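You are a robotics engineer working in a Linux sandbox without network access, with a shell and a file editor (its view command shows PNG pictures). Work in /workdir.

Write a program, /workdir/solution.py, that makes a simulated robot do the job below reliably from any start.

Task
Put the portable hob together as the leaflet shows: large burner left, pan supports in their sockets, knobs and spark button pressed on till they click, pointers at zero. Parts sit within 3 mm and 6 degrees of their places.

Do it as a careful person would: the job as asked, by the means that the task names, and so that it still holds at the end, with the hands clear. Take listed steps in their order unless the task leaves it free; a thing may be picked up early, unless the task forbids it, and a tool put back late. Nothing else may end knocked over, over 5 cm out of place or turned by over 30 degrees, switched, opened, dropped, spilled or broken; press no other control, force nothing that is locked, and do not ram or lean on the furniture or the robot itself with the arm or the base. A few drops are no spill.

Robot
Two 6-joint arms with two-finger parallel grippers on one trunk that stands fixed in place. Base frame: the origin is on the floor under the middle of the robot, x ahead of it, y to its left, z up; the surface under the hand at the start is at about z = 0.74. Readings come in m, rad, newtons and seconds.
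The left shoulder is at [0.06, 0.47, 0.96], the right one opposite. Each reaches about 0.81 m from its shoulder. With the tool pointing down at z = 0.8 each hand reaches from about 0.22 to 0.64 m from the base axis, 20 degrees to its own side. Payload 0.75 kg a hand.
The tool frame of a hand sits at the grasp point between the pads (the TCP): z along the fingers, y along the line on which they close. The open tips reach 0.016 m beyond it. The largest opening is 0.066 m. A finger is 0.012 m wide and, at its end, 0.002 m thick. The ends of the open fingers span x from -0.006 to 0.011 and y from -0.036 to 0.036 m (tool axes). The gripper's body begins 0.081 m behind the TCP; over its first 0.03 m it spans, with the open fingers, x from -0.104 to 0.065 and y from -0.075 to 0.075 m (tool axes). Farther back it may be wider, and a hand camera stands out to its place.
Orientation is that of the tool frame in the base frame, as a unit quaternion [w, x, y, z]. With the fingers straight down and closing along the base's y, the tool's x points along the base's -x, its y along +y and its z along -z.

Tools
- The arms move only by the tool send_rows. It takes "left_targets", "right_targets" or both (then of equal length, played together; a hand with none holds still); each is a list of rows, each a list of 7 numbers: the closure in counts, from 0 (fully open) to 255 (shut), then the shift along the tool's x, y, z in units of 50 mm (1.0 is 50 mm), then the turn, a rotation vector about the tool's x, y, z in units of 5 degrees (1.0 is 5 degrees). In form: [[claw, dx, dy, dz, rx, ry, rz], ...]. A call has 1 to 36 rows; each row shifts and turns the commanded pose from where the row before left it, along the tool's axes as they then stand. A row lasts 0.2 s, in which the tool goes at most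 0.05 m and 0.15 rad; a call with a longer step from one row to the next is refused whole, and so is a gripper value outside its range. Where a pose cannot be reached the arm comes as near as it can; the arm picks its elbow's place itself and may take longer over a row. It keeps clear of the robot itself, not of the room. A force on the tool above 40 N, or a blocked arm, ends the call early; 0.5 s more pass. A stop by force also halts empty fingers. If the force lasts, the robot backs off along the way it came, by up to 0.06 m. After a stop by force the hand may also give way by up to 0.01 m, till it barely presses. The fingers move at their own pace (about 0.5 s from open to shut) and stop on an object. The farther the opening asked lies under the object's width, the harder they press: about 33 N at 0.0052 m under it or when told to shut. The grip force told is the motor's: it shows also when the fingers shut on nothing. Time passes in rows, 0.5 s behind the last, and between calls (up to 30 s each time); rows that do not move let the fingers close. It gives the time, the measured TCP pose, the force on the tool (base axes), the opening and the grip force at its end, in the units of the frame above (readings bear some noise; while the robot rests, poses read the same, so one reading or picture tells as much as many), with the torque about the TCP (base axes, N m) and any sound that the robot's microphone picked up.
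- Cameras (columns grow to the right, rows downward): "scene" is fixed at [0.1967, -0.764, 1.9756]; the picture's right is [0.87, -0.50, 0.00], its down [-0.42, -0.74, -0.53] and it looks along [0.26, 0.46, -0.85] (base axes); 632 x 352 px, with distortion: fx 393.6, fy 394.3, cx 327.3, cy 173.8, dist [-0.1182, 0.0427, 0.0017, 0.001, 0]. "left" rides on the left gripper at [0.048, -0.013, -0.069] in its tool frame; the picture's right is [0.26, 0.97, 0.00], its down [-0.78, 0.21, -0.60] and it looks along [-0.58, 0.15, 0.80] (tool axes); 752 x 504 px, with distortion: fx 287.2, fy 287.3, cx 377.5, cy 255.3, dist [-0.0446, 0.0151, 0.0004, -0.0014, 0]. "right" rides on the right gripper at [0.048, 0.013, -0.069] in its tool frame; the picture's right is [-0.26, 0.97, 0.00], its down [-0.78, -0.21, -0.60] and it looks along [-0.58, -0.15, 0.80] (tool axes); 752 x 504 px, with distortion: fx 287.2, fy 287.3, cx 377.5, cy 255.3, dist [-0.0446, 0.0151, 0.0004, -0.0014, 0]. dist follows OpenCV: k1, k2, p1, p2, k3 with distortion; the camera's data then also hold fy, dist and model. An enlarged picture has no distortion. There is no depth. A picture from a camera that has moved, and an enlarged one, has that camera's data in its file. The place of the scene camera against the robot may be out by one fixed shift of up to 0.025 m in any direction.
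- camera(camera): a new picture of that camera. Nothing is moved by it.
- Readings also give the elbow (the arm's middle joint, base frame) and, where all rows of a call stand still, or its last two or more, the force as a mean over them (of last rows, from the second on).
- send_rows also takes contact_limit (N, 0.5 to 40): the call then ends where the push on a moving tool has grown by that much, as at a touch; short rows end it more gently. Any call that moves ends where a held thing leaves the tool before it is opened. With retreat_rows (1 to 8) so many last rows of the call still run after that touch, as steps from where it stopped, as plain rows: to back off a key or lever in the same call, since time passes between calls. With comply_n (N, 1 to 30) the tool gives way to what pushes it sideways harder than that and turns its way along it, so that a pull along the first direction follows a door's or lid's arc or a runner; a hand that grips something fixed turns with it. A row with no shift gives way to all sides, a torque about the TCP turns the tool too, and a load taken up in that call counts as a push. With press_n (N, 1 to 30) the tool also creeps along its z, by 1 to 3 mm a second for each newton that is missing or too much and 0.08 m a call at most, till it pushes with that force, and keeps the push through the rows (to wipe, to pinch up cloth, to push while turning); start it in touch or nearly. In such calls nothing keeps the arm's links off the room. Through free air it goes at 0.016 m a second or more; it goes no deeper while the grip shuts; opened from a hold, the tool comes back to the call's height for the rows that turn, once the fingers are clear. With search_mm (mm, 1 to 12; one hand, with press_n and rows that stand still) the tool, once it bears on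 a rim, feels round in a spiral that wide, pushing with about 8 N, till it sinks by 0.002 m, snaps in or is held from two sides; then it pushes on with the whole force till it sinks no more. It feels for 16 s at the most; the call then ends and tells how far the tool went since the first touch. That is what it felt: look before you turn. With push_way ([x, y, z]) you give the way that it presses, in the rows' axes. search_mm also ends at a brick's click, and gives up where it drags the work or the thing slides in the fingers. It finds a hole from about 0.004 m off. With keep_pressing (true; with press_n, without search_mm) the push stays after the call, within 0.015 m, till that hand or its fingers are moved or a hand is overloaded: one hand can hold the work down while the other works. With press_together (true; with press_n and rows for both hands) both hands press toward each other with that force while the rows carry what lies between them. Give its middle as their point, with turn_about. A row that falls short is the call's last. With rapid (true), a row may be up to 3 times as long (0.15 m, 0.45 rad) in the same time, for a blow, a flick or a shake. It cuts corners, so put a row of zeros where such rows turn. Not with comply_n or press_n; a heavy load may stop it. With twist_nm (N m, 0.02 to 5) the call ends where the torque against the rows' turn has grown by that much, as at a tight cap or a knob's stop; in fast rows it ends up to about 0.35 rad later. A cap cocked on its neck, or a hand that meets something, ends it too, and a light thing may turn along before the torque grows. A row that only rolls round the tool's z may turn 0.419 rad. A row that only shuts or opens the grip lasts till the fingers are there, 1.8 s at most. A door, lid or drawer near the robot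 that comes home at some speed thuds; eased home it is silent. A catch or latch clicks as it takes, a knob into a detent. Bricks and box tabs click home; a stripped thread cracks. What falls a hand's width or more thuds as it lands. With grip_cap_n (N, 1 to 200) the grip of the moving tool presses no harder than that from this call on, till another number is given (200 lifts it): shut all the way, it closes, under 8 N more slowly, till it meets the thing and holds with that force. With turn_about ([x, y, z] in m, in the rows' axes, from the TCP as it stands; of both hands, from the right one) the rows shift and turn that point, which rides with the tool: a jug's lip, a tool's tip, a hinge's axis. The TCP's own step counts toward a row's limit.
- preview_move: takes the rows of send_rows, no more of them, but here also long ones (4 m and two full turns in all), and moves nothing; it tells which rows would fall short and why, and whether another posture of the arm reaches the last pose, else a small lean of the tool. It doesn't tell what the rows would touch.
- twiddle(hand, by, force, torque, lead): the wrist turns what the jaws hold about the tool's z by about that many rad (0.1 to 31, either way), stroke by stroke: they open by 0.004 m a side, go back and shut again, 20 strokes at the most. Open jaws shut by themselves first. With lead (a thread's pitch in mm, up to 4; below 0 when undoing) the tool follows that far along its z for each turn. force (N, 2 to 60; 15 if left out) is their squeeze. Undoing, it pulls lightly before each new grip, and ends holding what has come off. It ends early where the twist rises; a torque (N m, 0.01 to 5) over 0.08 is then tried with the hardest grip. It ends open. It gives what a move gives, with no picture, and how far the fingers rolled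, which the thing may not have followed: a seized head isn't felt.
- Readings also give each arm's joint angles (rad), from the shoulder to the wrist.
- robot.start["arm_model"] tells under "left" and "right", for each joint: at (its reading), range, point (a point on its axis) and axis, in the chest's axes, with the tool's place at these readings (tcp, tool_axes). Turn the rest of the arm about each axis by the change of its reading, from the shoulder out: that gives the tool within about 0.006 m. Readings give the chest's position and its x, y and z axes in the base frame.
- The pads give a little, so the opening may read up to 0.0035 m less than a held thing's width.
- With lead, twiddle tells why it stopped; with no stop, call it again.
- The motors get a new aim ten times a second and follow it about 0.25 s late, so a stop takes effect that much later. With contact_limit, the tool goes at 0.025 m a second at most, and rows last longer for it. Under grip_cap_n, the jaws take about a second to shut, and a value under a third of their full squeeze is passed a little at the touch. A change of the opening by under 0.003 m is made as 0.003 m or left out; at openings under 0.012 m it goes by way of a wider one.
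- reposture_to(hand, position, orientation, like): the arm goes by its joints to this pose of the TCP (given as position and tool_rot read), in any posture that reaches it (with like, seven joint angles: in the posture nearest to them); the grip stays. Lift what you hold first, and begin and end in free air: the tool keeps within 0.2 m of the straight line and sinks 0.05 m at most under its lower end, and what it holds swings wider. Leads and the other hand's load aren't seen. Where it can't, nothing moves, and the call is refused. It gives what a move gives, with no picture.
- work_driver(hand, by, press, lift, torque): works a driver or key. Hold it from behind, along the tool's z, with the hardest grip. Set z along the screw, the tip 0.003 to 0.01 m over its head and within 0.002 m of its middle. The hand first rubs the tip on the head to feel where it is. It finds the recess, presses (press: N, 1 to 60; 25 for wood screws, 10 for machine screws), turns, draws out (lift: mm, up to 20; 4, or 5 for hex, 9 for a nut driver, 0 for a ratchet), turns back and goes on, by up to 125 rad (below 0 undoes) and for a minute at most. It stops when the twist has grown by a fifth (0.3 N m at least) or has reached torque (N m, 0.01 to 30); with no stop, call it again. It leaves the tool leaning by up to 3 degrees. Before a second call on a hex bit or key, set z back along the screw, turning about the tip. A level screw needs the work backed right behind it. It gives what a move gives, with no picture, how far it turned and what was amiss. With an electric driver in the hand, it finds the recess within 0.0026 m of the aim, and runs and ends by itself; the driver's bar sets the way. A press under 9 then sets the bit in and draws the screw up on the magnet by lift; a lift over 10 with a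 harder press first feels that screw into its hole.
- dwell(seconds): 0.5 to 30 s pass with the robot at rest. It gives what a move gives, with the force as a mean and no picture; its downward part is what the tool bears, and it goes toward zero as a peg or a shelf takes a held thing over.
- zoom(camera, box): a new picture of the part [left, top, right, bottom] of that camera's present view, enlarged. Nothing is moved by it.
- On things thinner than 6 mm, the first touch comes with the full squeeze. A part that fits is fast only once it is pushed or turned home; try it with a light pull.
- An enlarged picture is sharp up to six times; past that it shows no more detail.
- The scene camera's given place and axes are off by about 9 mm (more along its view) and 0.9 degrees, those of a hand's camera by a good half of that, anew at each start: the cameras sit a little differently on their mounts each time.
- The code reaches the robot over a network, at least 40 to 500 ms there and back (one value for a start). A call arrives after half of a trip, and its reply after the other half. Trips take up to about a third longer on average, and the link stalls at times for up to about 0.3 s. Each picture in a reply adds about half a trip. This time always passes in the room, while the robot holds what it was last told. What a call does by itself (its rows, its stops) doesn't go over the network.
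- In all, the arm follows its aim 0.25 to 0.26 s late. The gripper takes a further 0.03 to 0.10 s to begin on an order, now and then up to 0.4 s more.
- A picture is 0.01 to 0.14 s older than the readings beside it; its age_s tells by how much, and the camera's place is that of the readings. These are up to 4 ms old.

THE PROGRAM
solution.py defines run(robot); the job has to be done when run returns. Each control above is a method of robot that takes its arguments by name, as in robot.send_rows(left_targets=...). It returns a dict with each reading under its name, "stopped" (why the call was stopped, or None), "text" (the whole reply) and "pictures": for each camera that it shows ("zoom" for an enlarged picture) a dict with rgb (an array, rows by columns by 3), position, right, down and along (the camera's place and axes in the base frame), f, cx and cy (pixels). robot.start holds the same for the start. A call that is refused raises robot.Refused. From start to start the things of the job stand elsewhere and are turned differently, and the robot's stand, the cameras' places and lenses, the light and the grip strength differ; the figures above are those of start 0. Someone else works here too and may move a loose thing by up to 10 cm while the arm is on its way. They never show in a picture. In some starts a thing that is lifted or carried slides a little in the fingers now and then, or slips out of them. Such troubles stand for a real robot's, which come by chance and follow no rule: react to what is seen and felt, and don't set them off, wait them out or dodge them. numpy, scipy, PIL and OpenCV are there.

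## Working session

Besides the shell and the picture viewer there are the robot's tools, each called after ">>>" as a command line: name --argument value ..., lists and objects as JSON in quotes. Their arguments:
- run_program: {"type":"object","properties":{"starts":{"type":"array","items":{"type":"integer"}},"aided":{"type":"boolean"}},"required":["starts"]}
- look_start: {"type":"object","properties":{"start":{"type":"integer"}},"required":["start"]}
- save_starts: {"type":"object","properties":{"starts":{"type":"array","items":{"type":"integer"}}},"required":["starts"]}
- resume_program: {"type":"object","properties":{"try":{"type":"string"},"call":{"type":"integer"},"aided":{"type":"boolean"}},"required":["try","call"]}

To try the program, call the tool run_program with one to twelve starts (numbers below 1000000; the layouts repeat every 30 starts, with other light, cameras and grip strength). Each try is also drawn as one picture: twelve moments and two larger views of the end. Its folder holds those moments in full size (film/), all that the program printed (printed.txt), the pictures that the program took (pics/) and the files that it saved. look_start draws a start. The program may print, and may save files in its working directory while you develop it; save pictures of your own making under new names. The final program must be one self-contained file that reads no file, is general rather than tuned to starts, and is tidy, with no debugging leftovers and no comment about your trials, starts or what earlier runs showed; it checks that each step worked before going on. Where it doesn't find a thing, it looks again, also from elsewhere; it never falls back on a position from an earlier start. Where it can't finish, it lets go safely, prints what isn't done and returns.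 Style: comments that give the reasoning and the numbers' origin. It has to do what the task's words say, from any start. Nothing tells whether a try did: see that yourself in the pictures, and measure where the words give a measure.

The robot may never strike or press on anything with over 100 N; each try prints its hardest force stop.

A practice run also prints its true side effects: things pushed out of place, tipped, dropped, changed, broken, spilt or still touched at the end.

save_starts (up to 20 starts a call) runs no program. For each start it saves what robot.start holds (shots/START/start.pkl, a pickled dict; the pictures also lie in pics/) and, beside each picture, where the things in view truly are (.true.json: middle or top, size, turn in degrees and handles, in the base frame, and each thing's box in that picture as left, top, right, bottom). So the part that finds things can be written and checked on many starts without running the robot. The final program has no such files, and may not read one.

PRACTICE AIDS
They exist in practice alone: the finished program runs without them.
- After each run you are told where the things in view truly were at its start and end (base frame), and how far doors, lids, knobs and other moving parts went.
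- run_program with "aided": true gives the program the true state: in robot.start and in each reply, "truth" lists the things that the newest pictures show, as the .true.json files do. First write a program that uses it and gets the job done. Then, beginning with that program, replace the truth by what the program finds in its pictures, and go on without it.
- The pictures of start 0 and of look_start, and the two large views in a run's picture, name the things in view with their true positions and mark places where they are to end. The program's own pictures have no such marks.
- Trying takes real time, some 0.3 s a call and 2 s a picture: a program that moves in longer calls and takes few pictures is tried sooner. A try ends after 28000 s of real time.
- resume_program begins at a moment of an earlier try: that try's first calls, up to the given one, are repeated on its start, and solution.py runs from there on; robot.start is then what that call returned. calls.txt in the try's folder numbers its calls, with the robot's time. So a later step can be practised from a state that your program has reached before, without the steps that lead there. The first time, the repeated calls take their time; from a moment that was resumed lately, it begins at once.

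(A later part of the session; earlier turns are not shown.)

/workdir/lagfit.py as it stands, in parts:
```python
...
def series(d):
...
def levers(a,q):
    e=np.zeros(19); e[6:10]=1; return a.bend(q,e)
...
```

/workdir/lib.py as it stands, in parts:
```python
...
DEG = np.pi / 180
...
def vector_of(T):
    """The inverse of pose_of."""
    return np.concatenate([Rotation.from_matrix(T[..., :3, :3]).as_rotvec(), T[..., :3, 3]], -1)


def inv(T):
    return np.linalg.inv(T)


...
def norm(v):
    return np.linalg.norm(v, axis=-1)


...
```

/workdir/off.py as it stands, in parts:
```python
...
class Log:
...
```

```bash
cd /workdir && python - <<'EOF'
from off import *
for d in sorted(glob.glob('runs/015*')):
    L=Log(d); ck=pickle.load(open(sorted(glob.glob(d+'/ck*.pkl'),key=lambda f:int(f.split('ck')[-1][:-4]))[0],'rb')); H=ck['hob']; last=0
    for nt in L.notes:
        if nt['kind']=='fit' and nt['name']=='hob_outline' and nt['n']>42:
            if nt['n']-last>5: x=vector_of(inv(H)@nt['pose']); print(d[-1],nt['n'],'%.2f'%nt['support'],nt['count'],np.round(x[:3]/DEG,1),np.round(x[3:],1))
            last=nt['n']
EOF
cat > lagfit4.py <<'EOF'
from lagfit import *
rows=[]
for d in sorted(glob.glob('/workdir/runs/015*')):
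    A,D=series(d)
    for s in A:
        prev=None
        for x in D[s]:
            if prev is not None and x['rest'] and abs(x['F'][2])<6.5: rows.append((x['q'],1e3*(x['q']-x['c']),x['way'],levers(A[s],x['q']),norm(x['q']-prev['q']),x['held']))
            prev=x
Q,E,W,LV,S,H=map(np.array,zip(*rows))
for j in range(6):
  for nm,mm in (('long',S>.35),('short',S<.35)):
    m=(W[:,j]!=0)&mm
    M=np.c_[-W[:,j]*(LV[:,j] if j==1 else 1),LV[:,j]]
    p=np.linalg.lstsq(M[m],E[m,j],rcond=None)[0]; r=E[:,j]-M@p
    print(j,nm,m.sum(),p,'sd %.1f'%r[m].std(),'held mean %.1f'%r[m&H].mean())
EOF
python lagfit4.py
```

```text
0 55 0.85 69 [0.1 0.2 0.2] [ 0.7  1.2 -0.3]
0 78 0.79 89 [0.  0.2 0.1] [-0.2  0.   0.4]
0 111 0.85 79 [ 0.2 -0.1 -0. ] [ 0.8 -0.7  0.8]
1 68 1.00 80 [ 0.1  0.1 -0. ] [ 0.1 -0.4  0.1]
1 98 0.99 87 [0.1 0.  0. ] [0.4 0.4 0.5]
2 53 0.98 103 [ 0.  -0.1  0.1] [1.1 0.5 0.6]
2 81 1.00 110 [-0.1 -0.1  0. ] [-0.2 -0.5 -0.4]
2 99 0.99 133 [-0.  -0.   0.1] [-0.6 -0.4 -0.5]
2 150 0.98 174 [ 0.  -0.1 -0.1] [ 0.3 -0.8  0. ]
3 51 0.99 78 [ 0.1 -0.2  0. ] [ 0.1  2.  -0.2]
3 65 0.99 152 [-0.  -0.2  0.1] [ 0.4  2.8 -0.6]
3 74 0.99 95 [0.1 0.  0.1] [-0.9  1.2  0.4]
3 112 0.99 99 [0.  0.1 0.2] [-0.3  1.7 -0.5]
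3 126 0.89 106 [-0.  -0.1 -0. ] [ 0.3 -0.5 -0.6]
0 long 92 [1.28 0.  ] sd 2.4 held mean 0.3
0 short 17 [1.08 0.  ] sd 2.2 held mean -0.8
1 long 103 [25.44 33.01] sd 5.2 held mean -3.3
1 short 60 [29.59 34.34] sd 5.4 held mean 1.0
2 long 105 [ 8.22 31.29] sd 9.2 held mean 6.3
2 short 32 [ 9.39 38.82] sd 9.3 held mean 1.1
3 long 103 [ 1.12 43.38] sd 3.8 held mean 1.1
3 short 44 [-0.02 45.78] sd 6.2 held mean 2.9
4 long 106 [ 2.86 -6.13] sd 5.8 held mean -1.8
4 short 53 [ 3.69 -3.33] sd 5.8 held mean -0.2
5 long 108 [2.38 0.  ] sd 4.3 held mean -1.3
5 short 50 [0.98 0.  ] sd 6.2 held mean -1.8
```

```bash
cd /workdir && wc -l src/*.py *.py && cat src/a_geom.py src/e_arm.py
```

```text
    92 src/a_geom.py
   231 src/b_view.py
   114 src/c_hob.py
   265 src/c_parts.py
    41 src/d_hand.py
   243 src/e_arm.py
   132 src/f_room.py
   250 src/g_job.py
    15 a1.py
    10 a2.py
    24 a3.py
    11 a4.py
    60 ba.py
    41 ba2.py
     5 build.py
    30 cal.py
     8 e1.py
    21 e2.py
    19 e3.py
    28 e4.py
     9 e5.py
    17 e6.py
    32 fing.py
    10 geo.py
    87 harness.py
    35 lagfit.py
    19 lagfit2.py
     6 lagfit3.py
    16 lagfit4.py
  1368 lib.py
    78 mock.py
    14 mont.py
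    10 mounts.py
    76 off.py
    17 ov.py
  1467 solution.py
    24 study.py
    26 study2.py
    32 t.py
    17 t2.py
    15 tab.py
     7 tr.py
    48 x1.py
    53 x2.py
    22 x3.py
    14 x4.py
    14 x5.py
     7 xall.py
  5180 total
import copy
from functools import partial

import cv2
import numpy as np
from scipy import ndimage
from scipy.optimize import least_squares
from scipy.spatial.transform import Rotation

DEG = np.pi / 180
UP = np.array([0.0, 0.0, 1.0])
FULL_OPENING = 66.0


# ---------------------------------------------------------------- geometry
# Lengths are in mm, angles in rad, poses are 4 x 4 matrices (or stacks of them).

def shift(x, y=None, z=None):
    """A translation, given as one vector or as three numbers."""
    v = np.asarray(x, float) if y is None else np.stack(np.broadcast_arrays(x, y, z), -1)
    T = np.tile(np.eye(4), v.shape[:-1] + (1, 1))
    T[..., :3, 3] = v
    return T


def turn(axis, angle):
    """A rotation about the coordinate axis 0, 1 or 2."""
    i, j = (axis + 1) % 3, (axis + 2) % 3
    T = np.tile(np.eye(4), np.shape(angle) + (1, 1))
    T[..., i, i] = T[..., j, j] = np.cos(angle)
    T[..., j, i] = np.sin(angle)
    T[..., i, j] = -np.sin(angle)
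    return T


def pose_of(x):
    """The pose with rotation vector x[:3] and translation x[3:]."""
    T = shift(x[..., 3:])
    T[..., :3, :3] = Rotation.from_rotvec(x[..., :3]).as_matrix()
    return T


def vector_of(T):
    """The inverse of pose_of."""
    return np.concatenate([Rotation.from_matrix(T[..., :3, :3]).as_rotvec(), T[..., :3, 3]], -1)


def inv(T):
    return np.linalg.inv(T)


def apply(T, X):
    return X @ np.swapaxes(T[..., :3, :3], -1, -2) + (T[..., None, :3, 3] if T.ndim > 2 else T[:3, 3])


def norm(v):
    return np.linalg.norm(v, axis=-1)


def unit(v):
    return v / np.maximum(norm(v), 1e-9)[..., None]


def wrap(angle, period=2 * np.pi):
    return (angle + period / 2) % period - period / 2


def yaw_of(T):
    return np.arctan2(T[..., 1, 0], T[..., 0, 0])


def tilt_of(T):
    return np.arccos(np.clip(T[..., 2, 2], -1, 1))


def upright(T):
    """The same place and heading, without tilt."""
    return shift(T[..., :3, 3]) @ turn(2, yaw_of(T))


def leaning(azimuth, lean, roll=0.0):
    """Fingers down, leaning toward the azimuth. Roll 0 puts the camera on the side the hand comes from."""
    return turn(2, azimuth) @ turn(1, np.pi - lean) @ turn(2, roll)


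def grid(*axes):
    return np.stack(np.meshgrid(*axes, indexing='ij'), -1).reshape(-1, len(axes))


def ring_points(radius, z, count):
    a = np.arange(count) * 2 * np.pi / count
    return np.c_[radius * np.cos(a), radius * np.sin(a), np.full(count, z)]


# ---------------------------------------------------------------- the arms

class Setback(Exception):
    """A step did not work out; the part is looked at afresh and tried again."""


class Arm:
    """One arm: its kinematics, the errors of its readings, and moves that allow for its friction.

    Joint angles q are the readings without the dummy third one, signed as on the right arm.
    """

    LIMITS = np.array([[-3.05, -1.81, 0.2, -3.05, 0.0, -3.05], [3.05, 1.22, 3.1, 3.05, 2.19, 3.05]])
    # From comparing commands with readings: how far a joint hangs below its command, per m of the hand's
    # lever; half the band in which friction holds it (the shoulder's grows with the lever); and its scatter.
    SAG = np.array([0, 36, 24, 34, 15, 0]) / 1000
    PLAY, PLAY_PER_LEVER = np.array([[1.1, 0, 6.8, 2.1, 3.7, 3.2], [0, 25, 0, 0, 0, 0]]) / 1000
    SCATTER = np.array([1.2, 3, 6, 4, 4, 4]) / 1000
    STIFFNESS = np.array([300, 290, 300, 90, 90, 90])   # N m per rad, from pressing on a firm top
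    TIP = np.array([2.0, 0.0, 16.0])     # the fingers' ends in the tool frame, from the robot's description
    # Prior spread of the calibration: joint zeros, sag under gravity, shoulder's place, camera's mount.
    SPREAD = np.r_[0.008, 0.02, 0.008, 0.05, 0.05, 0.07, 0.01, 0.015, 0.02, 0.02, 8, 8, 4, np.full(3, 0.012), np.full(3, 8.0)]

    def __init__(self, robot, side):
        self.robot, self.side = robot, side
        model = robot.start['arm_model'][side]
        points = 1000 * np.array(model['point'])
        self.shoulder = points[1] + [0, 0, 1000 * robot.start['chest position'][2]]
        self.signs = np.array([1, 1, 1, 1, 1, 1] if model['axis'][0][2] > 0 else [-1, 1, 1, -1, 1, -1])
        self.upper, self.fore = norm(points[3] - points[1]), norm(points[5] - points[3])
        self.hand = norm(1000 * np.array(model['tcp']) - points[5])
        rise = points[3] - points[1]
        outward = rise[:2] @ unit(points[5, :2] - points[1, :2])
        self.upright = np.arctan2(rise[2], outward) + model['at'][1]     # the upper arm's slope at q = 0
        self.read(robot.start)

        picture = robot.start['pictures'][side]
        camera = shift(1000 * np.array(picture['position']))
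        camera[:3, :3] = Rotation.from_matrix(np.array([picture[k] for k in ('right', 'down', 'along')]).T).as_matrix()
        self.given_mount = inv(self.forward(self.q)) @ camera
        self.lens = picture['f'], np.array([picture['cx'], picture['cy']]), np.array(picture['rgb'].shape[1::-1])
        self.errors = np.zeros(len(self.SPREAD))
        self.grip_to_camera = shift(-self.TIP) @ self.given_mount
        self.sightings, self.knows_fingertips = [], False

        self.held = None       # the pose in the grip frame of what it holds
        self.command, self.claw = self.q.copy(), 0.0
        self.drift = np.zeros(6)     # what the joints lately were off beyond sag and play

    def read(self, reply):
        self.q = self.signs * np.delete(reply[self.side + '_joint angles'], 2)
        self.opening = 1000 * reply[self.side + '_width']
        self.force = np.array(reply[self.side + '_ft_force'])
        self.reply = reply

    # -- kinematics

    def links(self, q):
        """The frames at the elbow, the wrist and the tool."""
        q = np.moveaxis(q, -1, 0)
        elbow = shift(self.shoulder) @ turn(2, q[0]) @ turn(1, q[1] - self.upright) @ shift(self.upper, 0, 0)
        wrist = elbow @ turn(1, self.upright + q[2] - np.pi / 2) @ shift(self.fore, 0, 0) @ turn(0, q[3])
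        tool = wrist @ turn(1, q[4]) @ turn(0, q[5]) @ shift(self.hand, 0, 0) @ turn(1, np.pi / 2)
        return elbow, wrist, tool

    def forward(self, q):
        return self.links(q)[2]

    def inverse(self, tool):
        """Joint angles (elbow up, wrist bent down) for a tool pose, and by how many mm it is out of reach."""
        wrist = tool[..., :3, 3] - self.hand * tool[..., :3, 2] - self.shoulder
        waist = np.arctan2(wrist[..., 1], wrist[..., 0])
        rise = np.arctan2(wrist[..., 2], norm(wrist[..., :2]))
        a, b = self.upper, self.fore
        span = np.clip(norm(wrist), 150, a + b - 6)       # the last 6 mm would need a straight elbow
        shoulder = self.upright - rise - np.arccos((a * a + span ** 2 - b * b) / (2 * a * span))
        dip = np.arccos((b * b + span ** 2 - a * a) / (2 * b * span)) - rise
        M = turn(1, -dip) @ turn(2, -waist) @ tool @ turn(1, -np.pi / 2)
        q = [waist, shoulder, dip + np.pi / 2 - shoulder, np.arctan2(M[..., 1, 0], -M[..., 2, 0]),
             np.arccos(np.clip(M[..., 0, 0], -1, 1)), np.arctan2(M[..., 0, 1], M[..., 0, 2])]
        return np.stack(q, -1), np.abs(norm(wrist) - span)

    def levers(self, q):
        """The lever in m that a weight in the hand has about each joint."""
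        elbow, wrist, tool = self.links(q)
        joints = [(elbow[..., :3, 1], self.shoulder), (elbow[..., :3, 1], elbow[..., :3, 3]),
                  (wrist[..., :3, 0], wrist[..., :3, 3]), (wrist[..., :3, 1], wrist[..., :3, 3])]
        levers = [np.cross(tool[..., :3, 3] - place, axis)[..., 2] / 1000 for axis, place in joints]
        return np.insert(np.stack(levers, -1), [0, 4], 0, axis=-1)

    def bend(self, q, errors):
        """True minus read joint angles: a zero error, and a give that grows with the lever."""
        return errors[:6] + np.r_[0, errors[6:10], 0] * self.levers(q)

    def camera_at(self, q, errors=None):
        errors = self.errors if errors is None else errors
        return shift(errors[10:13]) @ self.forward(q + self.bend(q, errors)) @ self.given_mount @ pose_of(errors[13:])

    def grip_at(self, q):
        return self.camera_at(q) @ inv(self.grip_to_camera)

    @property
    def grip(self):
        return self.grip_at(self.q)

    def solve(self, grip):
        """The readings at which the grip frame truly has that pose, and whether the arm can go there."""
        mount = self.given_mount @ pose_of(self.errors[13:])
        true, short = self.inverse(shift(-self.errors[10:13]) @ grip @ self.grip_to_camera @ inv(mount))
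        q = true - self.bend(true - self.errors[:6], self.errors)
        q = true - self.bend(q, self.errors)
        # The wrist's two rolls line up at q[4] = 0 and would swing wildly near there.
        free = np.all((q > self.LIMITS[0] + 0.06) & (q < self.LIMITS[1] - 0.06), axis=-1) & (q[..., 4] > 0.14)
        return q, free & (q[..., 2] > 0.36) & (short < 0.5)

    def raised(self, q, height):
        """The joint angles with the tool that much higher, and drawn in if the arm is too short for that."""
        q = self.inverse(shift(0, 0, height) @ self.forward(q))[0] if height > 0 else q
        return np.clip(q, *self.LIMITS)

    # -- moves

    def send(self, commands, rest=2):
        """Command a list of joint angles, one row each; the rows are steps in the tool's own axes."""
        rows = []
        for command in commands:
            whole = vector_of(inv(self.forward(self.command)) @ self.forward(command))
            count = int(max(norm(whole[3:]) / 45, norm(whole[:3]) / 0.135)) + 1        # within a row's limits
            poses = self.forward(np.linspace(self.command, command, count + 1))
            rows += [[self.claw, *step[3:] / 50, *step[:3] / (5 * DEG)] for step in vector_of(inv(poses[:-1]) @ poses[1:])]
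            self.command = command
        rows = np.array(rows + [[self.claw, 0, 0, 0, 0, 0, 0]] * rest).tolist()
        for first in range(0, len(rows), 36):
            self.read(self.robot.send_rows(**{self.side + '_targets': rows[first:first + 36]}))
            if self.reply['stopped']:
                self.restart()
                return False
        return True

    def command_for(self, q, way):
        """The command that brings the joints to q when they move that way (1, -1, or 0 to stay put)."""
        levers = self.levers(q)
        return q + way * (self.PLAY + self.PLAY_PER_LEVER * np.abs(levers)) - self.SAG * levers - self.drift

    def follow(self, path, pace=10.0, gain=0.6):
        """Go through a list of joint angles at a pace of so many mm a row.

        Where the fingertips end up corrects the drift, by that gain. The drift changes from place
        to place, so a long way starts without it.
        """
        commands, start = [], self.q
        self.drift *= np.exp(-(norm(path[-1] - start) / 0.6) ** 2)
        for end in path:
            fine = self.forward(np.linspace(start, end, 9))
            steps = 8 * np.abs(vector_of(inv(fine[:-1]) @ fine[1:]))
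            rows = max(norm(steps[:, 3:]).max() / pace, norm(steps[:, :3]).max() / 0.11, np.abs(end - start).max() / 0.15)
            commands += list(self.command_for(np.linspace(start, end, int(rows) + 2), np.clip((end - start) / self.SCATTER, -1, 1)))
            start = end
        if not self.send(commands):
            raise Setback('the arm was stopped: %s' % self.reply['stopped'])
        self.drift += gain * np.clip(self.q - self.aim(self.grip_at(start)[:3, 3]), -0.02, 0.02)

    def rates(self, q):
        """Where the fingertips are, and how they move with each joint (3 x 6)."""
        places = self.grip_at(q + 1e-4 * np.eye(7, 6, -1))[:, :3, 3]
        return places[0], (places[1:] - places[0]).T / 1e-4

    def aim(self, place):
        """The joint angles that bring the fingertips to a place, with the wrist as it stands."""
        q = self.q.copy()
        for _ in range(4):
            here, rates = self.rates(q)
            q[:3] += np.linalg.solve(rates[:, :3], place - here)
        return q

    def push(self, q, force):
        """Bear down from q with so many N: each soft joint is commanded beyond its place by its share of the load."""
        turns = self.rates(q)[1].T @ (-force * UP) / 1000 / self.STIFFNESS
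        return self.send(list(np.linspace(self.command, self.command_for(q, np.clip(turns / 0.01, -1, 1)) + turns, 4)[1:]), rest=3)

    def restart(self):
        """Make the commanded pose known: have the robot take the present pose as its aim."""
        tool = self.forward(self.q)
        x, y, z, w = Rotation.from_matrix(tool[:3, :3]).as_quat()
        self.command = self.q.copy()
        self.read(self.robot.reposture_to(hand=self.side, position=(tool[:3, 3] / 1000).tolist(), orientation=[w, x, y, z],
                                          like=np.insert(self.signs * self.q, 2, 0).tolist()))

    def set_opening(self, opening, rows=4):
        self.claw = claw_for(opening)
        return self.send([], rest=rows)

    # -- pictures

    def look(self, points=None):
        """A picture that is free of distortion, enlarged as far as it still shows the points."""
        f, centre, size = self.lens
        camera = self.camera_at(self.q)
        low, high = np.zeros(2), size.astype(float)
        if points is not None:
            c = apply(inv(camera), points)
            pixels = np.clip(c[:, :2] / np.maximum(c[:, 2:], 1) * f + centre, 0, size)
            half = size / 2 * np.clip(np.max(np.ptp(pixels, axis=0) / size), 1 / 5, 1)
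            middle = np.clip((pixels.min(axis=0) + pixels.max(axis=0)) / 2, half, size - half)
            low, high = middle - half, middle + half
        picture = self.robot.zoom(camera=self.side, box=[int(v) for v in (*low, *high)])['pictures']['zoom']
        return View(picture, camera, [(self.grip, partial(hidden_by, solid)) for solid in finger_solids(self.opening)])

    # -- calibration

    def note_hob(self, fit):
        """Keep a view of the hob for the calibration; the encoders' steps add 0.4 mm and 0.1 degrees of noise."""
        covariance = inv(fit.information + 1e-6 * np.eye(6)) + np.diag([0.0017] * 3 + [0.4] * 3) ** 2
        self.sightings.append((self.q.copy(), inv(fit.view.camera) @ fit.pose, inv(np.linalg.cholesky(covariance))))

    def calibrate(self, hob, trust):
        """Fit the arm's errors and the hob's place (known to trust mm) to all views of the hob."""
        q, seen, weights = (np.array(column) for column in zip(*self.sightings))
        spread = np.r_[self.SPREAD, trust, trust, trust / 200]

        def placed(x):
            return hob @ shift(x[-3], x[-2], 0) @ turn(2, x[-1])

        def misses(y):
            x = y * spread
            miss = vector_of(inv(self.camera_at(q, x[:-3]) @ seen) @ placed(x))
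            return np.r_[np.einsum('nij,nj->ni', weights, miss).ravel(), y]

        x = least_squares(misses, np.r_[self.errors, 0, 0, 0] / spread, loss='soft_l1', f_scale=3).x * spread
        self.errors = x[:-3]
        return placed(x)

    def find_fingertips(self):
        """Measure where the fingertips lie before the camera; wants a bright ground behind them."""
        guess = self.camera_at(self.q) @ inv(self.given_mount @ pose_of(self.errors[13:])) @ shift(self.TIP)
        outline = finger_outline(self.opening)
        view = self.look(apply(guess, np.vstack([outline[:, :3] + [dx, 0, 0] for dx in (-10, 10)])))
        view.blinds = []
        fit = Fit(view, lambda eye: outline, guess, [0.008] * 3 + [5] * 3)
        if fit.support > 0.8:
            self.grip_to_camera, self.knows_fingertips = inv(fit.pose) @ view.camera, True
```

```bash
cd /workdir && cat src/g_job.py
```

```text
# ---------------------------------------------------------------- the job

def offset(seat, pose, kind):
    """How far a pose is from a seat: sideways and upward in mm, and turned or tilted in rad."""
    miss = inv(seat) @ pose
    turned = abs(wrap(yaw_of(miss), 2 * np.pi / kind.symmetry)) if kind.symmetry else 0.0
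    return norm(miss[:2, 3]), miss[2, 3], max(tilt_of(miss), turned)


class Job:
    def __init__(self, robot):
        self.room = Room()
        self.arms = [Arm(robot, 'right'), Arm(robot, 'left')]
        self.out = list(self.arms)          # the arms that are not parked

    # -- getting about

    def travel(self, arm, goal, load=None):
        """Move an arm, after parking the other: they share the room over the hob."""
        for other in [other for other in self.out if other is not arm]:
            self.park(other)
        self.out = [arm]
        arm.follow(self.room.path(arm, goal, load), pace=42, gain=0.5)

    def park(self, arm):
        home = shift(330, 0.9 * arm.shoulder[1], TABLE + 290) @ leaning(0, 0.1)
        arm.follow(self.room.path(arm, arm.solve(home)[0]), pace=42)
        self.out.remove(arm)

    # -- seeing

    def calibrate(self, arm):
        """Find the hob, and learn from it how far the arm and its camera are from what they read."""
        room, known = self.room, self.room.hob is not None
        targets = [room.hob[:3, 3]] if known else []
        for target in targets + list(grid([500, 400], [-60, 100, -220], [HOB_TOP])):
            q, steepness = room.vantages(arm, target, [260])
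            if len(q):
                self.travel(arm, q[np.argmax(5 * steepness - 0.3 * norm(q - arm.q))])
                fit = find_hob(arm.look())
                if fit:
                    break
        else:
            raise Setback('the hob is not to be seen')
        room.hob = room.hob if known else on_table(fit.pose)
        tried = [arm.q]
        for _ in range(12):
            if fit:
                arm.note_hob(fit)
                room.hob = arm.calibrate(room.hob, 0.01 if known else 50)
            if len(arm.sightings) == 6:
                break
            # Each next view is from the posture least like those before, which tells the errors apart.
            q, _ = room.vantages(arm, apply(room.hob, np.array([-50, 0, 0])), [180, 260], 45)
            novelty = np.min([norm((q - seen) * [3, 3, 3, 1, 2, 1]) for seen in tried], axis=0)
            self.travel(arm, q[np.argmax(novelty - 0.35 * norm(q - arm.q))])
            tried.append(arm.q)
            fit = find_hob(arm.look())
            if fit and not arm.knows_fingertips:
                arm.find_fingertips()

    def see_hob(self, view, part):
        """The hob as this picture shows it, which cancels what error the arm still has in this posture."""
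        view = view.behind(self.room.blinds())
        for aside in (3, 15):
            fit = Fit(view, hob_outline, self.room.hob, [0.006, 0.006, aside / 500, aside, aside, 1.5])
            if fit.support > 0.6 and fit.count > 20:
                self.room.hob = on_table(fit.pose)
                return fit.pose
        raise Setback('the hob is not where it was')

    def accept(self, part, fit):
        """Take over a new measurement of a part."""
        if fit.support < 0.5 or fit.count < 30:
            part.pose, part.lost_at = None, part.pose[:3, 3]
            raise Setback('it is not where it was expected')
        part.pose = fit.pose

    def see_held(self, arm, part, goal):
        """Measure the held part and the hob in one picture. Returns the goal in the base frame."""
        part.pose = arm.grip @ arm.held
        view = arm.look(np.vstack([apply(part.pose, part.kind.hull()), apply(self.room.hob @ goal, ring_points(80, 0, 12))]))
        self.accept(part, locate_held(view, part.kind, part.pose, arm.grip))
        arm.held = inv(arm.grip) @ part.pose
        return self.see_hob(view, part) @ goal

    def take_stock(self, view):
        """Give each part that is missing a place, if the picture shows one of its kind that is not accounted for.

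        Caps are plain discs, which many things resemble. They come last, when the others block the sight.
        """
        room = self.room
        for kind in sorted(dict.fromkeys(part.kind for part in room.parts), key=lambda kind: isinstance(kind, Cap)):
            missing = [part for part in room.parts if part.kind is kind and part.pose is None]
            for level in (BOARD - 2, HOB_TOP) if missing else ():
                fits = spot(view.behind(room.blinds() + [(room.hob, hob_hides)]), kind, level)
                for fit in sorted(fits, key=lambda fit: -fit.support):
                    place = apply(inv(room.hob), fit.pose[:3, 3])
                    taken = any(norm((other.pose - fit.pose)[:2, 3]) < 20 for other in room.others(None) if other.kind is kind)
                    if missing and not taken and over_hob(place) == (level == HOB_TOP) and place[0] < LEAFLET_X + 40:
                        missing.pop(0).pose = upright(fit.pose)

    def search(self, wanted, near=None):
        """Look over the table till those parts are found: first near a place, or else beside the hob."""
        room = self.room
        cells = grid(np.arange(-220, 141, 30), np.arange(-540, 541, 30), [0.0])
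        beside = ~over_hob(cells)
        cells = apply(room.hob, cells + np.outer(beside, (BOARD - HOB_TOP) * UP))
        apart = norm(cells[:, None] - cells)
        if near is None:
            hope = np.where(beside & (apart[~beside].min(axis=0) < 290) & (np.abs(cells[:, 1] - room.hob[1, 3]) > 200), 1, 0.05)
        else:
            hope = 0.01 + np.exp(-(norm((cells - near)[:, :2]) / 110) ** 2)
        for _ in range(24):
            if all(part.pose is not None for part in wanted):
                break
            nearest = np.argmin([norm(cells - arm.shoulder) for arm in self.arms], axis=0)
            at_work = np.array([arm in self.out for arm in self.arms])
            best = np.argmax((apart < 100) @ hope * (1 + 2 * at_work[nearest]))
            arm = self.arms[nearest[best]]
            q, _ = room.vantages(arm, cells[best], [260, 320])
            hope[apart[best] < 50] *= 0.5
            if len(q):
                seen = in_sight(arm.camera_at(q), cells)
                choice = np.argmax(seen @ hope * (1 - 0.04 * norm(q - arm.q)))
                hope[seen[choice]] *= 0.15
                arm.claw = 0.0
                self.travel(arm, q[choice])
                self.take_stock(arm.look())

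    # -- handling

    def route(self, part):
        """The next move for a part: the arm, the goal in the hob's frame, and the grip there and at the part.

        If no arm can take it straight to its seat, it is first put down where one can.
        """
        room, kind = self.room, part.kind

        def best(source, goal):
            return min(((*room.plan(arm, part, source, room.hob @ goal), arm, goal) for arm in self.arms), key=lambda way: way[0])

        ways = [best(part.pose, part.seat)]
        if ways[0][0] > 7:
            for stop in room.stops(part):
                cost, *way = best(part.pose, stop)
                if np.isfinite(cost):
                    ways.append((cost + best(room.hob @ stop, part.seat)[0], *way))
        cost, *way = min(ways, key=lambda way: way[0])
        if not np.isfinite(cost):
            raise Setback('no arm can take it to its seat')
        return way

    def pick(self, arm, part, hold):
        kind, planned = part.kind, part.pose[:3, 3]

        def grip(gap):
            """The grip pose, drawn back till the fingertips are that far over the part."""
            T = upright(part.pose) @ hold
            back = -T[:3, 2] if kind.approach is None else -kind.approach
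            return T if gap is None else shift(back * (gap + kind.height - kind.grip_height) / back[2]) @ T

        arm.claw = claw_for(kind.opening)
        for gap, span in ((28, 16), (9, 4)):
            self.travel(arm, arm.solve(grip(gap))[0])
            view = arm.look(apply(part.pose, ring_points(kind.radius + span + 12, kind.height / 2, 12)))
            self.accept(part, locate(view, kind, upright(part.pose), span / 2, 2))
            if norm(part.pose[:3, 3] - planned) > 12:
                raise Setback('it has moved')
        for gap, within in ((6, [4, 1.8, 7]), (None, [2.5, 1.8, 2.2])):
            for _ in range(4):
                if np.all(np.abs((inv(grip(gap)) @ arm.grip)[:3, 3]) < within):
                    break
                arm.follow([arm.solve(grip(gap))[0]], pace=6)
        arm.held = inv(arm.grip) @ part.pose
        arm.set_opening(0)
        if not -5 < arm.opening - kind.width < 2:
            raise Setback('the fingers did not close on it')
        self.lift(arm, kind.entry + 8)

    def lift(self, arm, height):
        arm.follow([arm.aim(arm.grip[:3, 3] + height * UP)], pace=7, gain=0.3)

    def place(self, arm, part, goal):
        """Lower the held part into its goal and see that it is in.

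        It comes down in steps, so that the shoulder's friction always pulls the same way.
        """
        kind = part.kind

        def over(gap):
            return arm.solve(shift(0, 0, kind.entry + gap) @ seat @ inv(arm.held))[0]

        seat = self.room.hob @ goal
        self.travel(arm, over(26), part)
        for _ in range(5):
            seat = self.see_held(arm, part, goal)
            for gap in (14, 5):
                arm.follow([over(gap)])
                seat = self.see_held(arm, part, goal)
            arm.follow([over(1.5), over(-kind.entry - 1)], pace=4, gain=0)
            seat = self.see_held(arm, part, goal)
            aside, above, turned = offset(seat, part.pose, kind)
            if aside < 2.5 and above < kind.entry - 2.5:
                return
            self.lift(arm, kind.entry + 22 - above)
        raise Setback('it does not go in')

    def press(self, arm, part):
        start = arm.q
        for force in (8, 16, 24, 31):
            arm.push(start, force)
            if 'click' in arm.reply['text']:
                break
        arm.follow([arm.q], gain=0)

    def release(self, arm, part):
        """Open the fingers and draw them back clear of the part."""
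        kind = part.kind
        arm.set_opening(kind.opening)
        arm.held = None
        back = -arm.grip[:3, 2] if kind.approach is None else -kind.approach
        rise = kind.height - kind.grip_height + 22
        arm.follow([arm.aim(arm.grip[:3, 3] + back * rise / back[2])], pace=8, gain=0.3)

    def inspect(self, arm, part, goal):
        """How far the part that was let go is from the goal."""
        view = arm.look(apply(self.room.hob @ goal, ring_points(85, 0, 12)))
        self.accept(part, locate(view, part.kind, part.pose, 2, 2, 0.03))
        return offset(self.see_hob(view, part) @ goal, part.pose, part.kind)

    def move(self, part):
        """One leg of a part's way to its seat."""
        start, end, arm, goal = self.route(part)
        self.pick(arm, part, start)
        self.place(arm, part, goal @ end @ inv(start))
        if part.kind.clicks and goal is part.seat:
            self.press(arm, part)
        self.release(arm, part)
        aside, above, turned = self.inspect(arm, part, goal)
        part.fitted = goal is part.seat and aside < 2.2 and abs(above) < 2.2 and turned < 4.5 * DEG

    def prepare(self):
        for arm in self.arms:
            arm.restart()
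        for arm in self.arms:
            self.calibrate(arm)
        self.search(self.room.parts)
```

```bash
cd /workdir && cat src/f_room.py
```

```text
# ---------------------------------------------------------------- the room, and ways through it

def hand_points(opening):
    """Points on the hand's underside, in the grip frame: fingers, their rail, the camera, the block opposite."""
    back = np.array([0, 3, 6, 10, 15, 21, 28, 36, 45, 55, 66, 78.0])[:, None]
    edges = [((4.95, 0), (0.37, 0.1)), ((-4.95, 0), (-0.36, 0.1)), ((4.95, 2.1), (0.21, 0.44)), ((-4.95, 2.1), (-0.21, 0.44))]
    finger = np.vstack([[x, y + opening / 2, 0] + back * [dx, dy, -1] for (x, y), (dx, dy) in edges])
    rail = grid([-30, 26], np.linspace(-75, 75, 11), [-95])
    camera = grid([38, 63], [-25, 0, 25], [-82, -105])
    block = grid([-67, -87, -106], [-22, 0, 22], [-106, -130])
    wrist = np.vstack([ring_points(40, z, 8) for z in (-170, -220)])
    return np.vstack([finger, finger * [1, -1, 1], rail, camera, block, wrist])


class Part:
    """One piece of the kit: its seat in the hob's frame, and its pose when it was last seen."""

    def __init__(self, name, kind, x, y, z):
        self.name, self.kind, self.seat = name, kind, shift(x, y, z)
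        self.pose, self.fitted = None, False
        self.lost_at = None         # where to look for it when its pose is not known


def kit():
    """The parts in the leaflet's order. Of each pair, the one that may have to change hands comes first."""
    liner, support, knob = Liner(), Support(), Knob()
    return [Part('right drip liner', liner, 0, RIGHT, 0), Part('left drip liner', liner, 0, LEFT, 0),
            Part('small burner head', Head(22), 0, RIGHT, 0), Part('large burner head', Head(29), 0, LEFT, 0),
            Part('large flame ring', Ring(29, 19), 0, LEFT, 28), Part('small flame ring', Ring(22, 12), 0, RIGHT, 28),
            Part('large burner cap', Cap(29), 0, LEFT, 39), Part('small burner cap', Cap(22), 0, RIGHT, 39),
            Part('left pan support', support, 0, LEFT, 0), Part('right pan support', support, 0, RIGHT, 0),
            Part('right knob', knob, SPINDLE_X, RIGHT, 0), Part('spark button', Button(), SPINDLE_X, 0, 0),
            Part('left knob', knob, SPINDLE_X, LEFT, 0)]


class Room:
    """What is known to stand on the table."""

    FAR = 50.0      # clearances are not told apart beyond this

    def __init__(self):
        self.hob = None
        self.parts = kit()

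    def others(self, part):
        return [other for other in self.parts if other is not part and other.pose is not None]

    def blinds(self, part=None):
        """All parts but that one, as things that block the sight."""
        return [(other.pose, other.kind.hides) for other in self.others(part)]

    def clearance(self, X, part=None):
        """How far each point is from everything but that part."""
        if self.hob is None:
            return np.minimum(X[..., 2] - HOB_TOP - 70, self.FAR)
        on_hob = apply(inv(self.hob), X)
        body = np.max(np.abs(on_hob - HOB_MIDDLE) - HOB_HALF, axis=-1)
        leaflet = 0.9 * (LEAFLET_X + 0.45 * (X[..., 2] - TABLE) - on_hob[..., 0])      # it leans back
        floor = BOARD if part is None or part.pose is None else np.clip(part.pose[2, 3], TABLE, BOARD)
        gap = np.minimum.reduce([body, leaflet, X[..., 2] - floor]).clip(max=self.FAR)
        groups = [(other.pose, other.kind.columns) for other in self.others(part)] + [(self.hob, HOB_COLUMNS)]
        for T, columns in groups:
            tops, radii = apply(T, columns[:, [0, 1, 3]]), columns[:, 2]
            near = (X[..., 2] < tops[:, 2].max() + gap) & (norm(X[..., :2] - T[:2, 3]) < (norm(columns[:, :2]) + radii).max() + gap)
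            aside = np.abs((X[near][:, :2] @ [1, 1j])[:, None] - tops[:, :2] @ [1, 1j]) - radii
            gap[near] = np.minimum(gap[near], np.maximum(aside, X[near][:, 2:] - tops[:, 2]).min(axis=1))
        return gap

    def costs(self, arm, grips, part):
        """The joint angles for grip poses at a part, and how awkward each is (infinite: not possible)."""
        q, ok = arm.solve(grips)
        points = hand_points(part.kind.opening)
        margin = 1.5 + 0.05 * norm(points)            # the hand's turn is less certain than its place
        room = np.min(self.clearance(apply(grips[ok], points), part) / margin, axis=-1)
        cost = np.full(ok.shape, np.inf)
        strain = 0.15 / q[ok, 4] + 0.15 / (q[ok, 2] - 0.25) + 0.1 * q[ok, 3] ** 2
        cost[ok] = np.where(room >= 1, 3 / room + strain, np.inf)
        return q, cost

    def plan(self, arm, part, source, goal):
        """The best way for an arm to move a part: its cost, and the grip poses in the part's and the goal's frame."""
        kind = part.kind
        holds, effort = kind.grips()
        steps = kind.symmetry or 72
        turns = turn(2, np.arange(steps) * 2 * np.pi / steps)
        holds = turns @ holds[:, None]
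        (q_from, cost_from), (q_to, cost_to) = (self.costs(arm, T @ holds, part) for T in (source, goal))
        total = effort[:, None, None] + cost_from[:, :, None] + cost_to[:, None]
        total += 0.1 * np.abs(q_from[:, :, None] - q_to[:, None]).max(axis=-1)
        grip, i, j = np.unravel_index(np.argmin(total), total.shape)
        return total[grip, i, j], holds[grip, i], holds[grip, j]

    def stops(self, part):
        """Free places on the hob, in its frame, where a part can be put down and taken anew."""
        kind = part.kind
        if kind.entry > 10 and not kind.clicks:          # it has a hole or a stem: on a burner's boss
            twins = [other for other in self.parts if type(other.kind) is type(kind) and other is not part]
            return [twin.seat for twin in twins if not twin.fitted]
        places = [shift(SPINDLE_X, y, 0) for y in (45, -45, 145, -145)]
        rim = ring_points(kind.radius, 5, 16)
        free = [T for T in places if self.clearance(apply(self.hob @ T, rim), part).min() > 4]
        return [T @ turn(2, yaw) for T in free for yaw in np.arange(0, 360 if kind.symmetry else 1, 20) * DEG]

    def path(self, arm, goal, load=None):
        """Joint angles up, across and down to the goal, no higher than clears the hand and its load."""
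        points = hand_points(arm.opening)
        if load is not None:
            points = np.vstack([points, apply(arm.held, load.kind.hull())])
        ends = np.array([arm.q, goal])
        lowest = apply(arm.grip_at(ends), points)[..., 2].min(axis=1)
        at_ends = self.clearance(apply(arm.grip_at(ends), points), load).min(axis=1)
        wanted = 22.0 if np.abs(goal - arm.q).max() > 0.2 else min(at_ends.min() - 2, 22.0)
        for level in lowest.min() + np.arange(0, 260, 10):
            raised = np.array([arm.raised(q, max(level - z, 0)) for q, z in zip(ends, lowest)])
            if self.clearance(apply(arm.grip_at(np.linspace(*raised, 30)), points), load).min() >= wanted:
                break
        return [q for q, z in zip(raised, lowest) if level > z] + [goal]

    def vantages(self, arm, target, distances, margin=30.0):
        """Joint angles from which the camera sees the target past the fingers, and how steeply it looks down."""
        azimuth, lean, roll, distance = grid(np.arange(-7, 8) * 0.25, np.arange(1, 8) * 0.12,
                                             np.arange(8) * np.pi / 4, distances).T
        grips = leaning(azimuth, lean, roll)
        cameras = grips @ arm.grip_to_camera
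        rays = cameras[:, :3, :3] @ unit(np.array([0, -0.42, 1]))
        grips[:, :3, 3] = target - rays * distance[:, None] - cameras[:, :3, 3]
        q, ok = arm.solve(grips)
        ok &= (rays[:, 2] < -0.7) & (np.abs(q[:, 3]) < 2) & (q[:, 4] > 0.3) & (q[:, 2] > 0.45)
        ok[ok] = self.clearance(apply(grips[ok], hand_points(FULL_OPENING))).min(axis=1) >= margin
        return q[ok], -rays[ok, 2]
```

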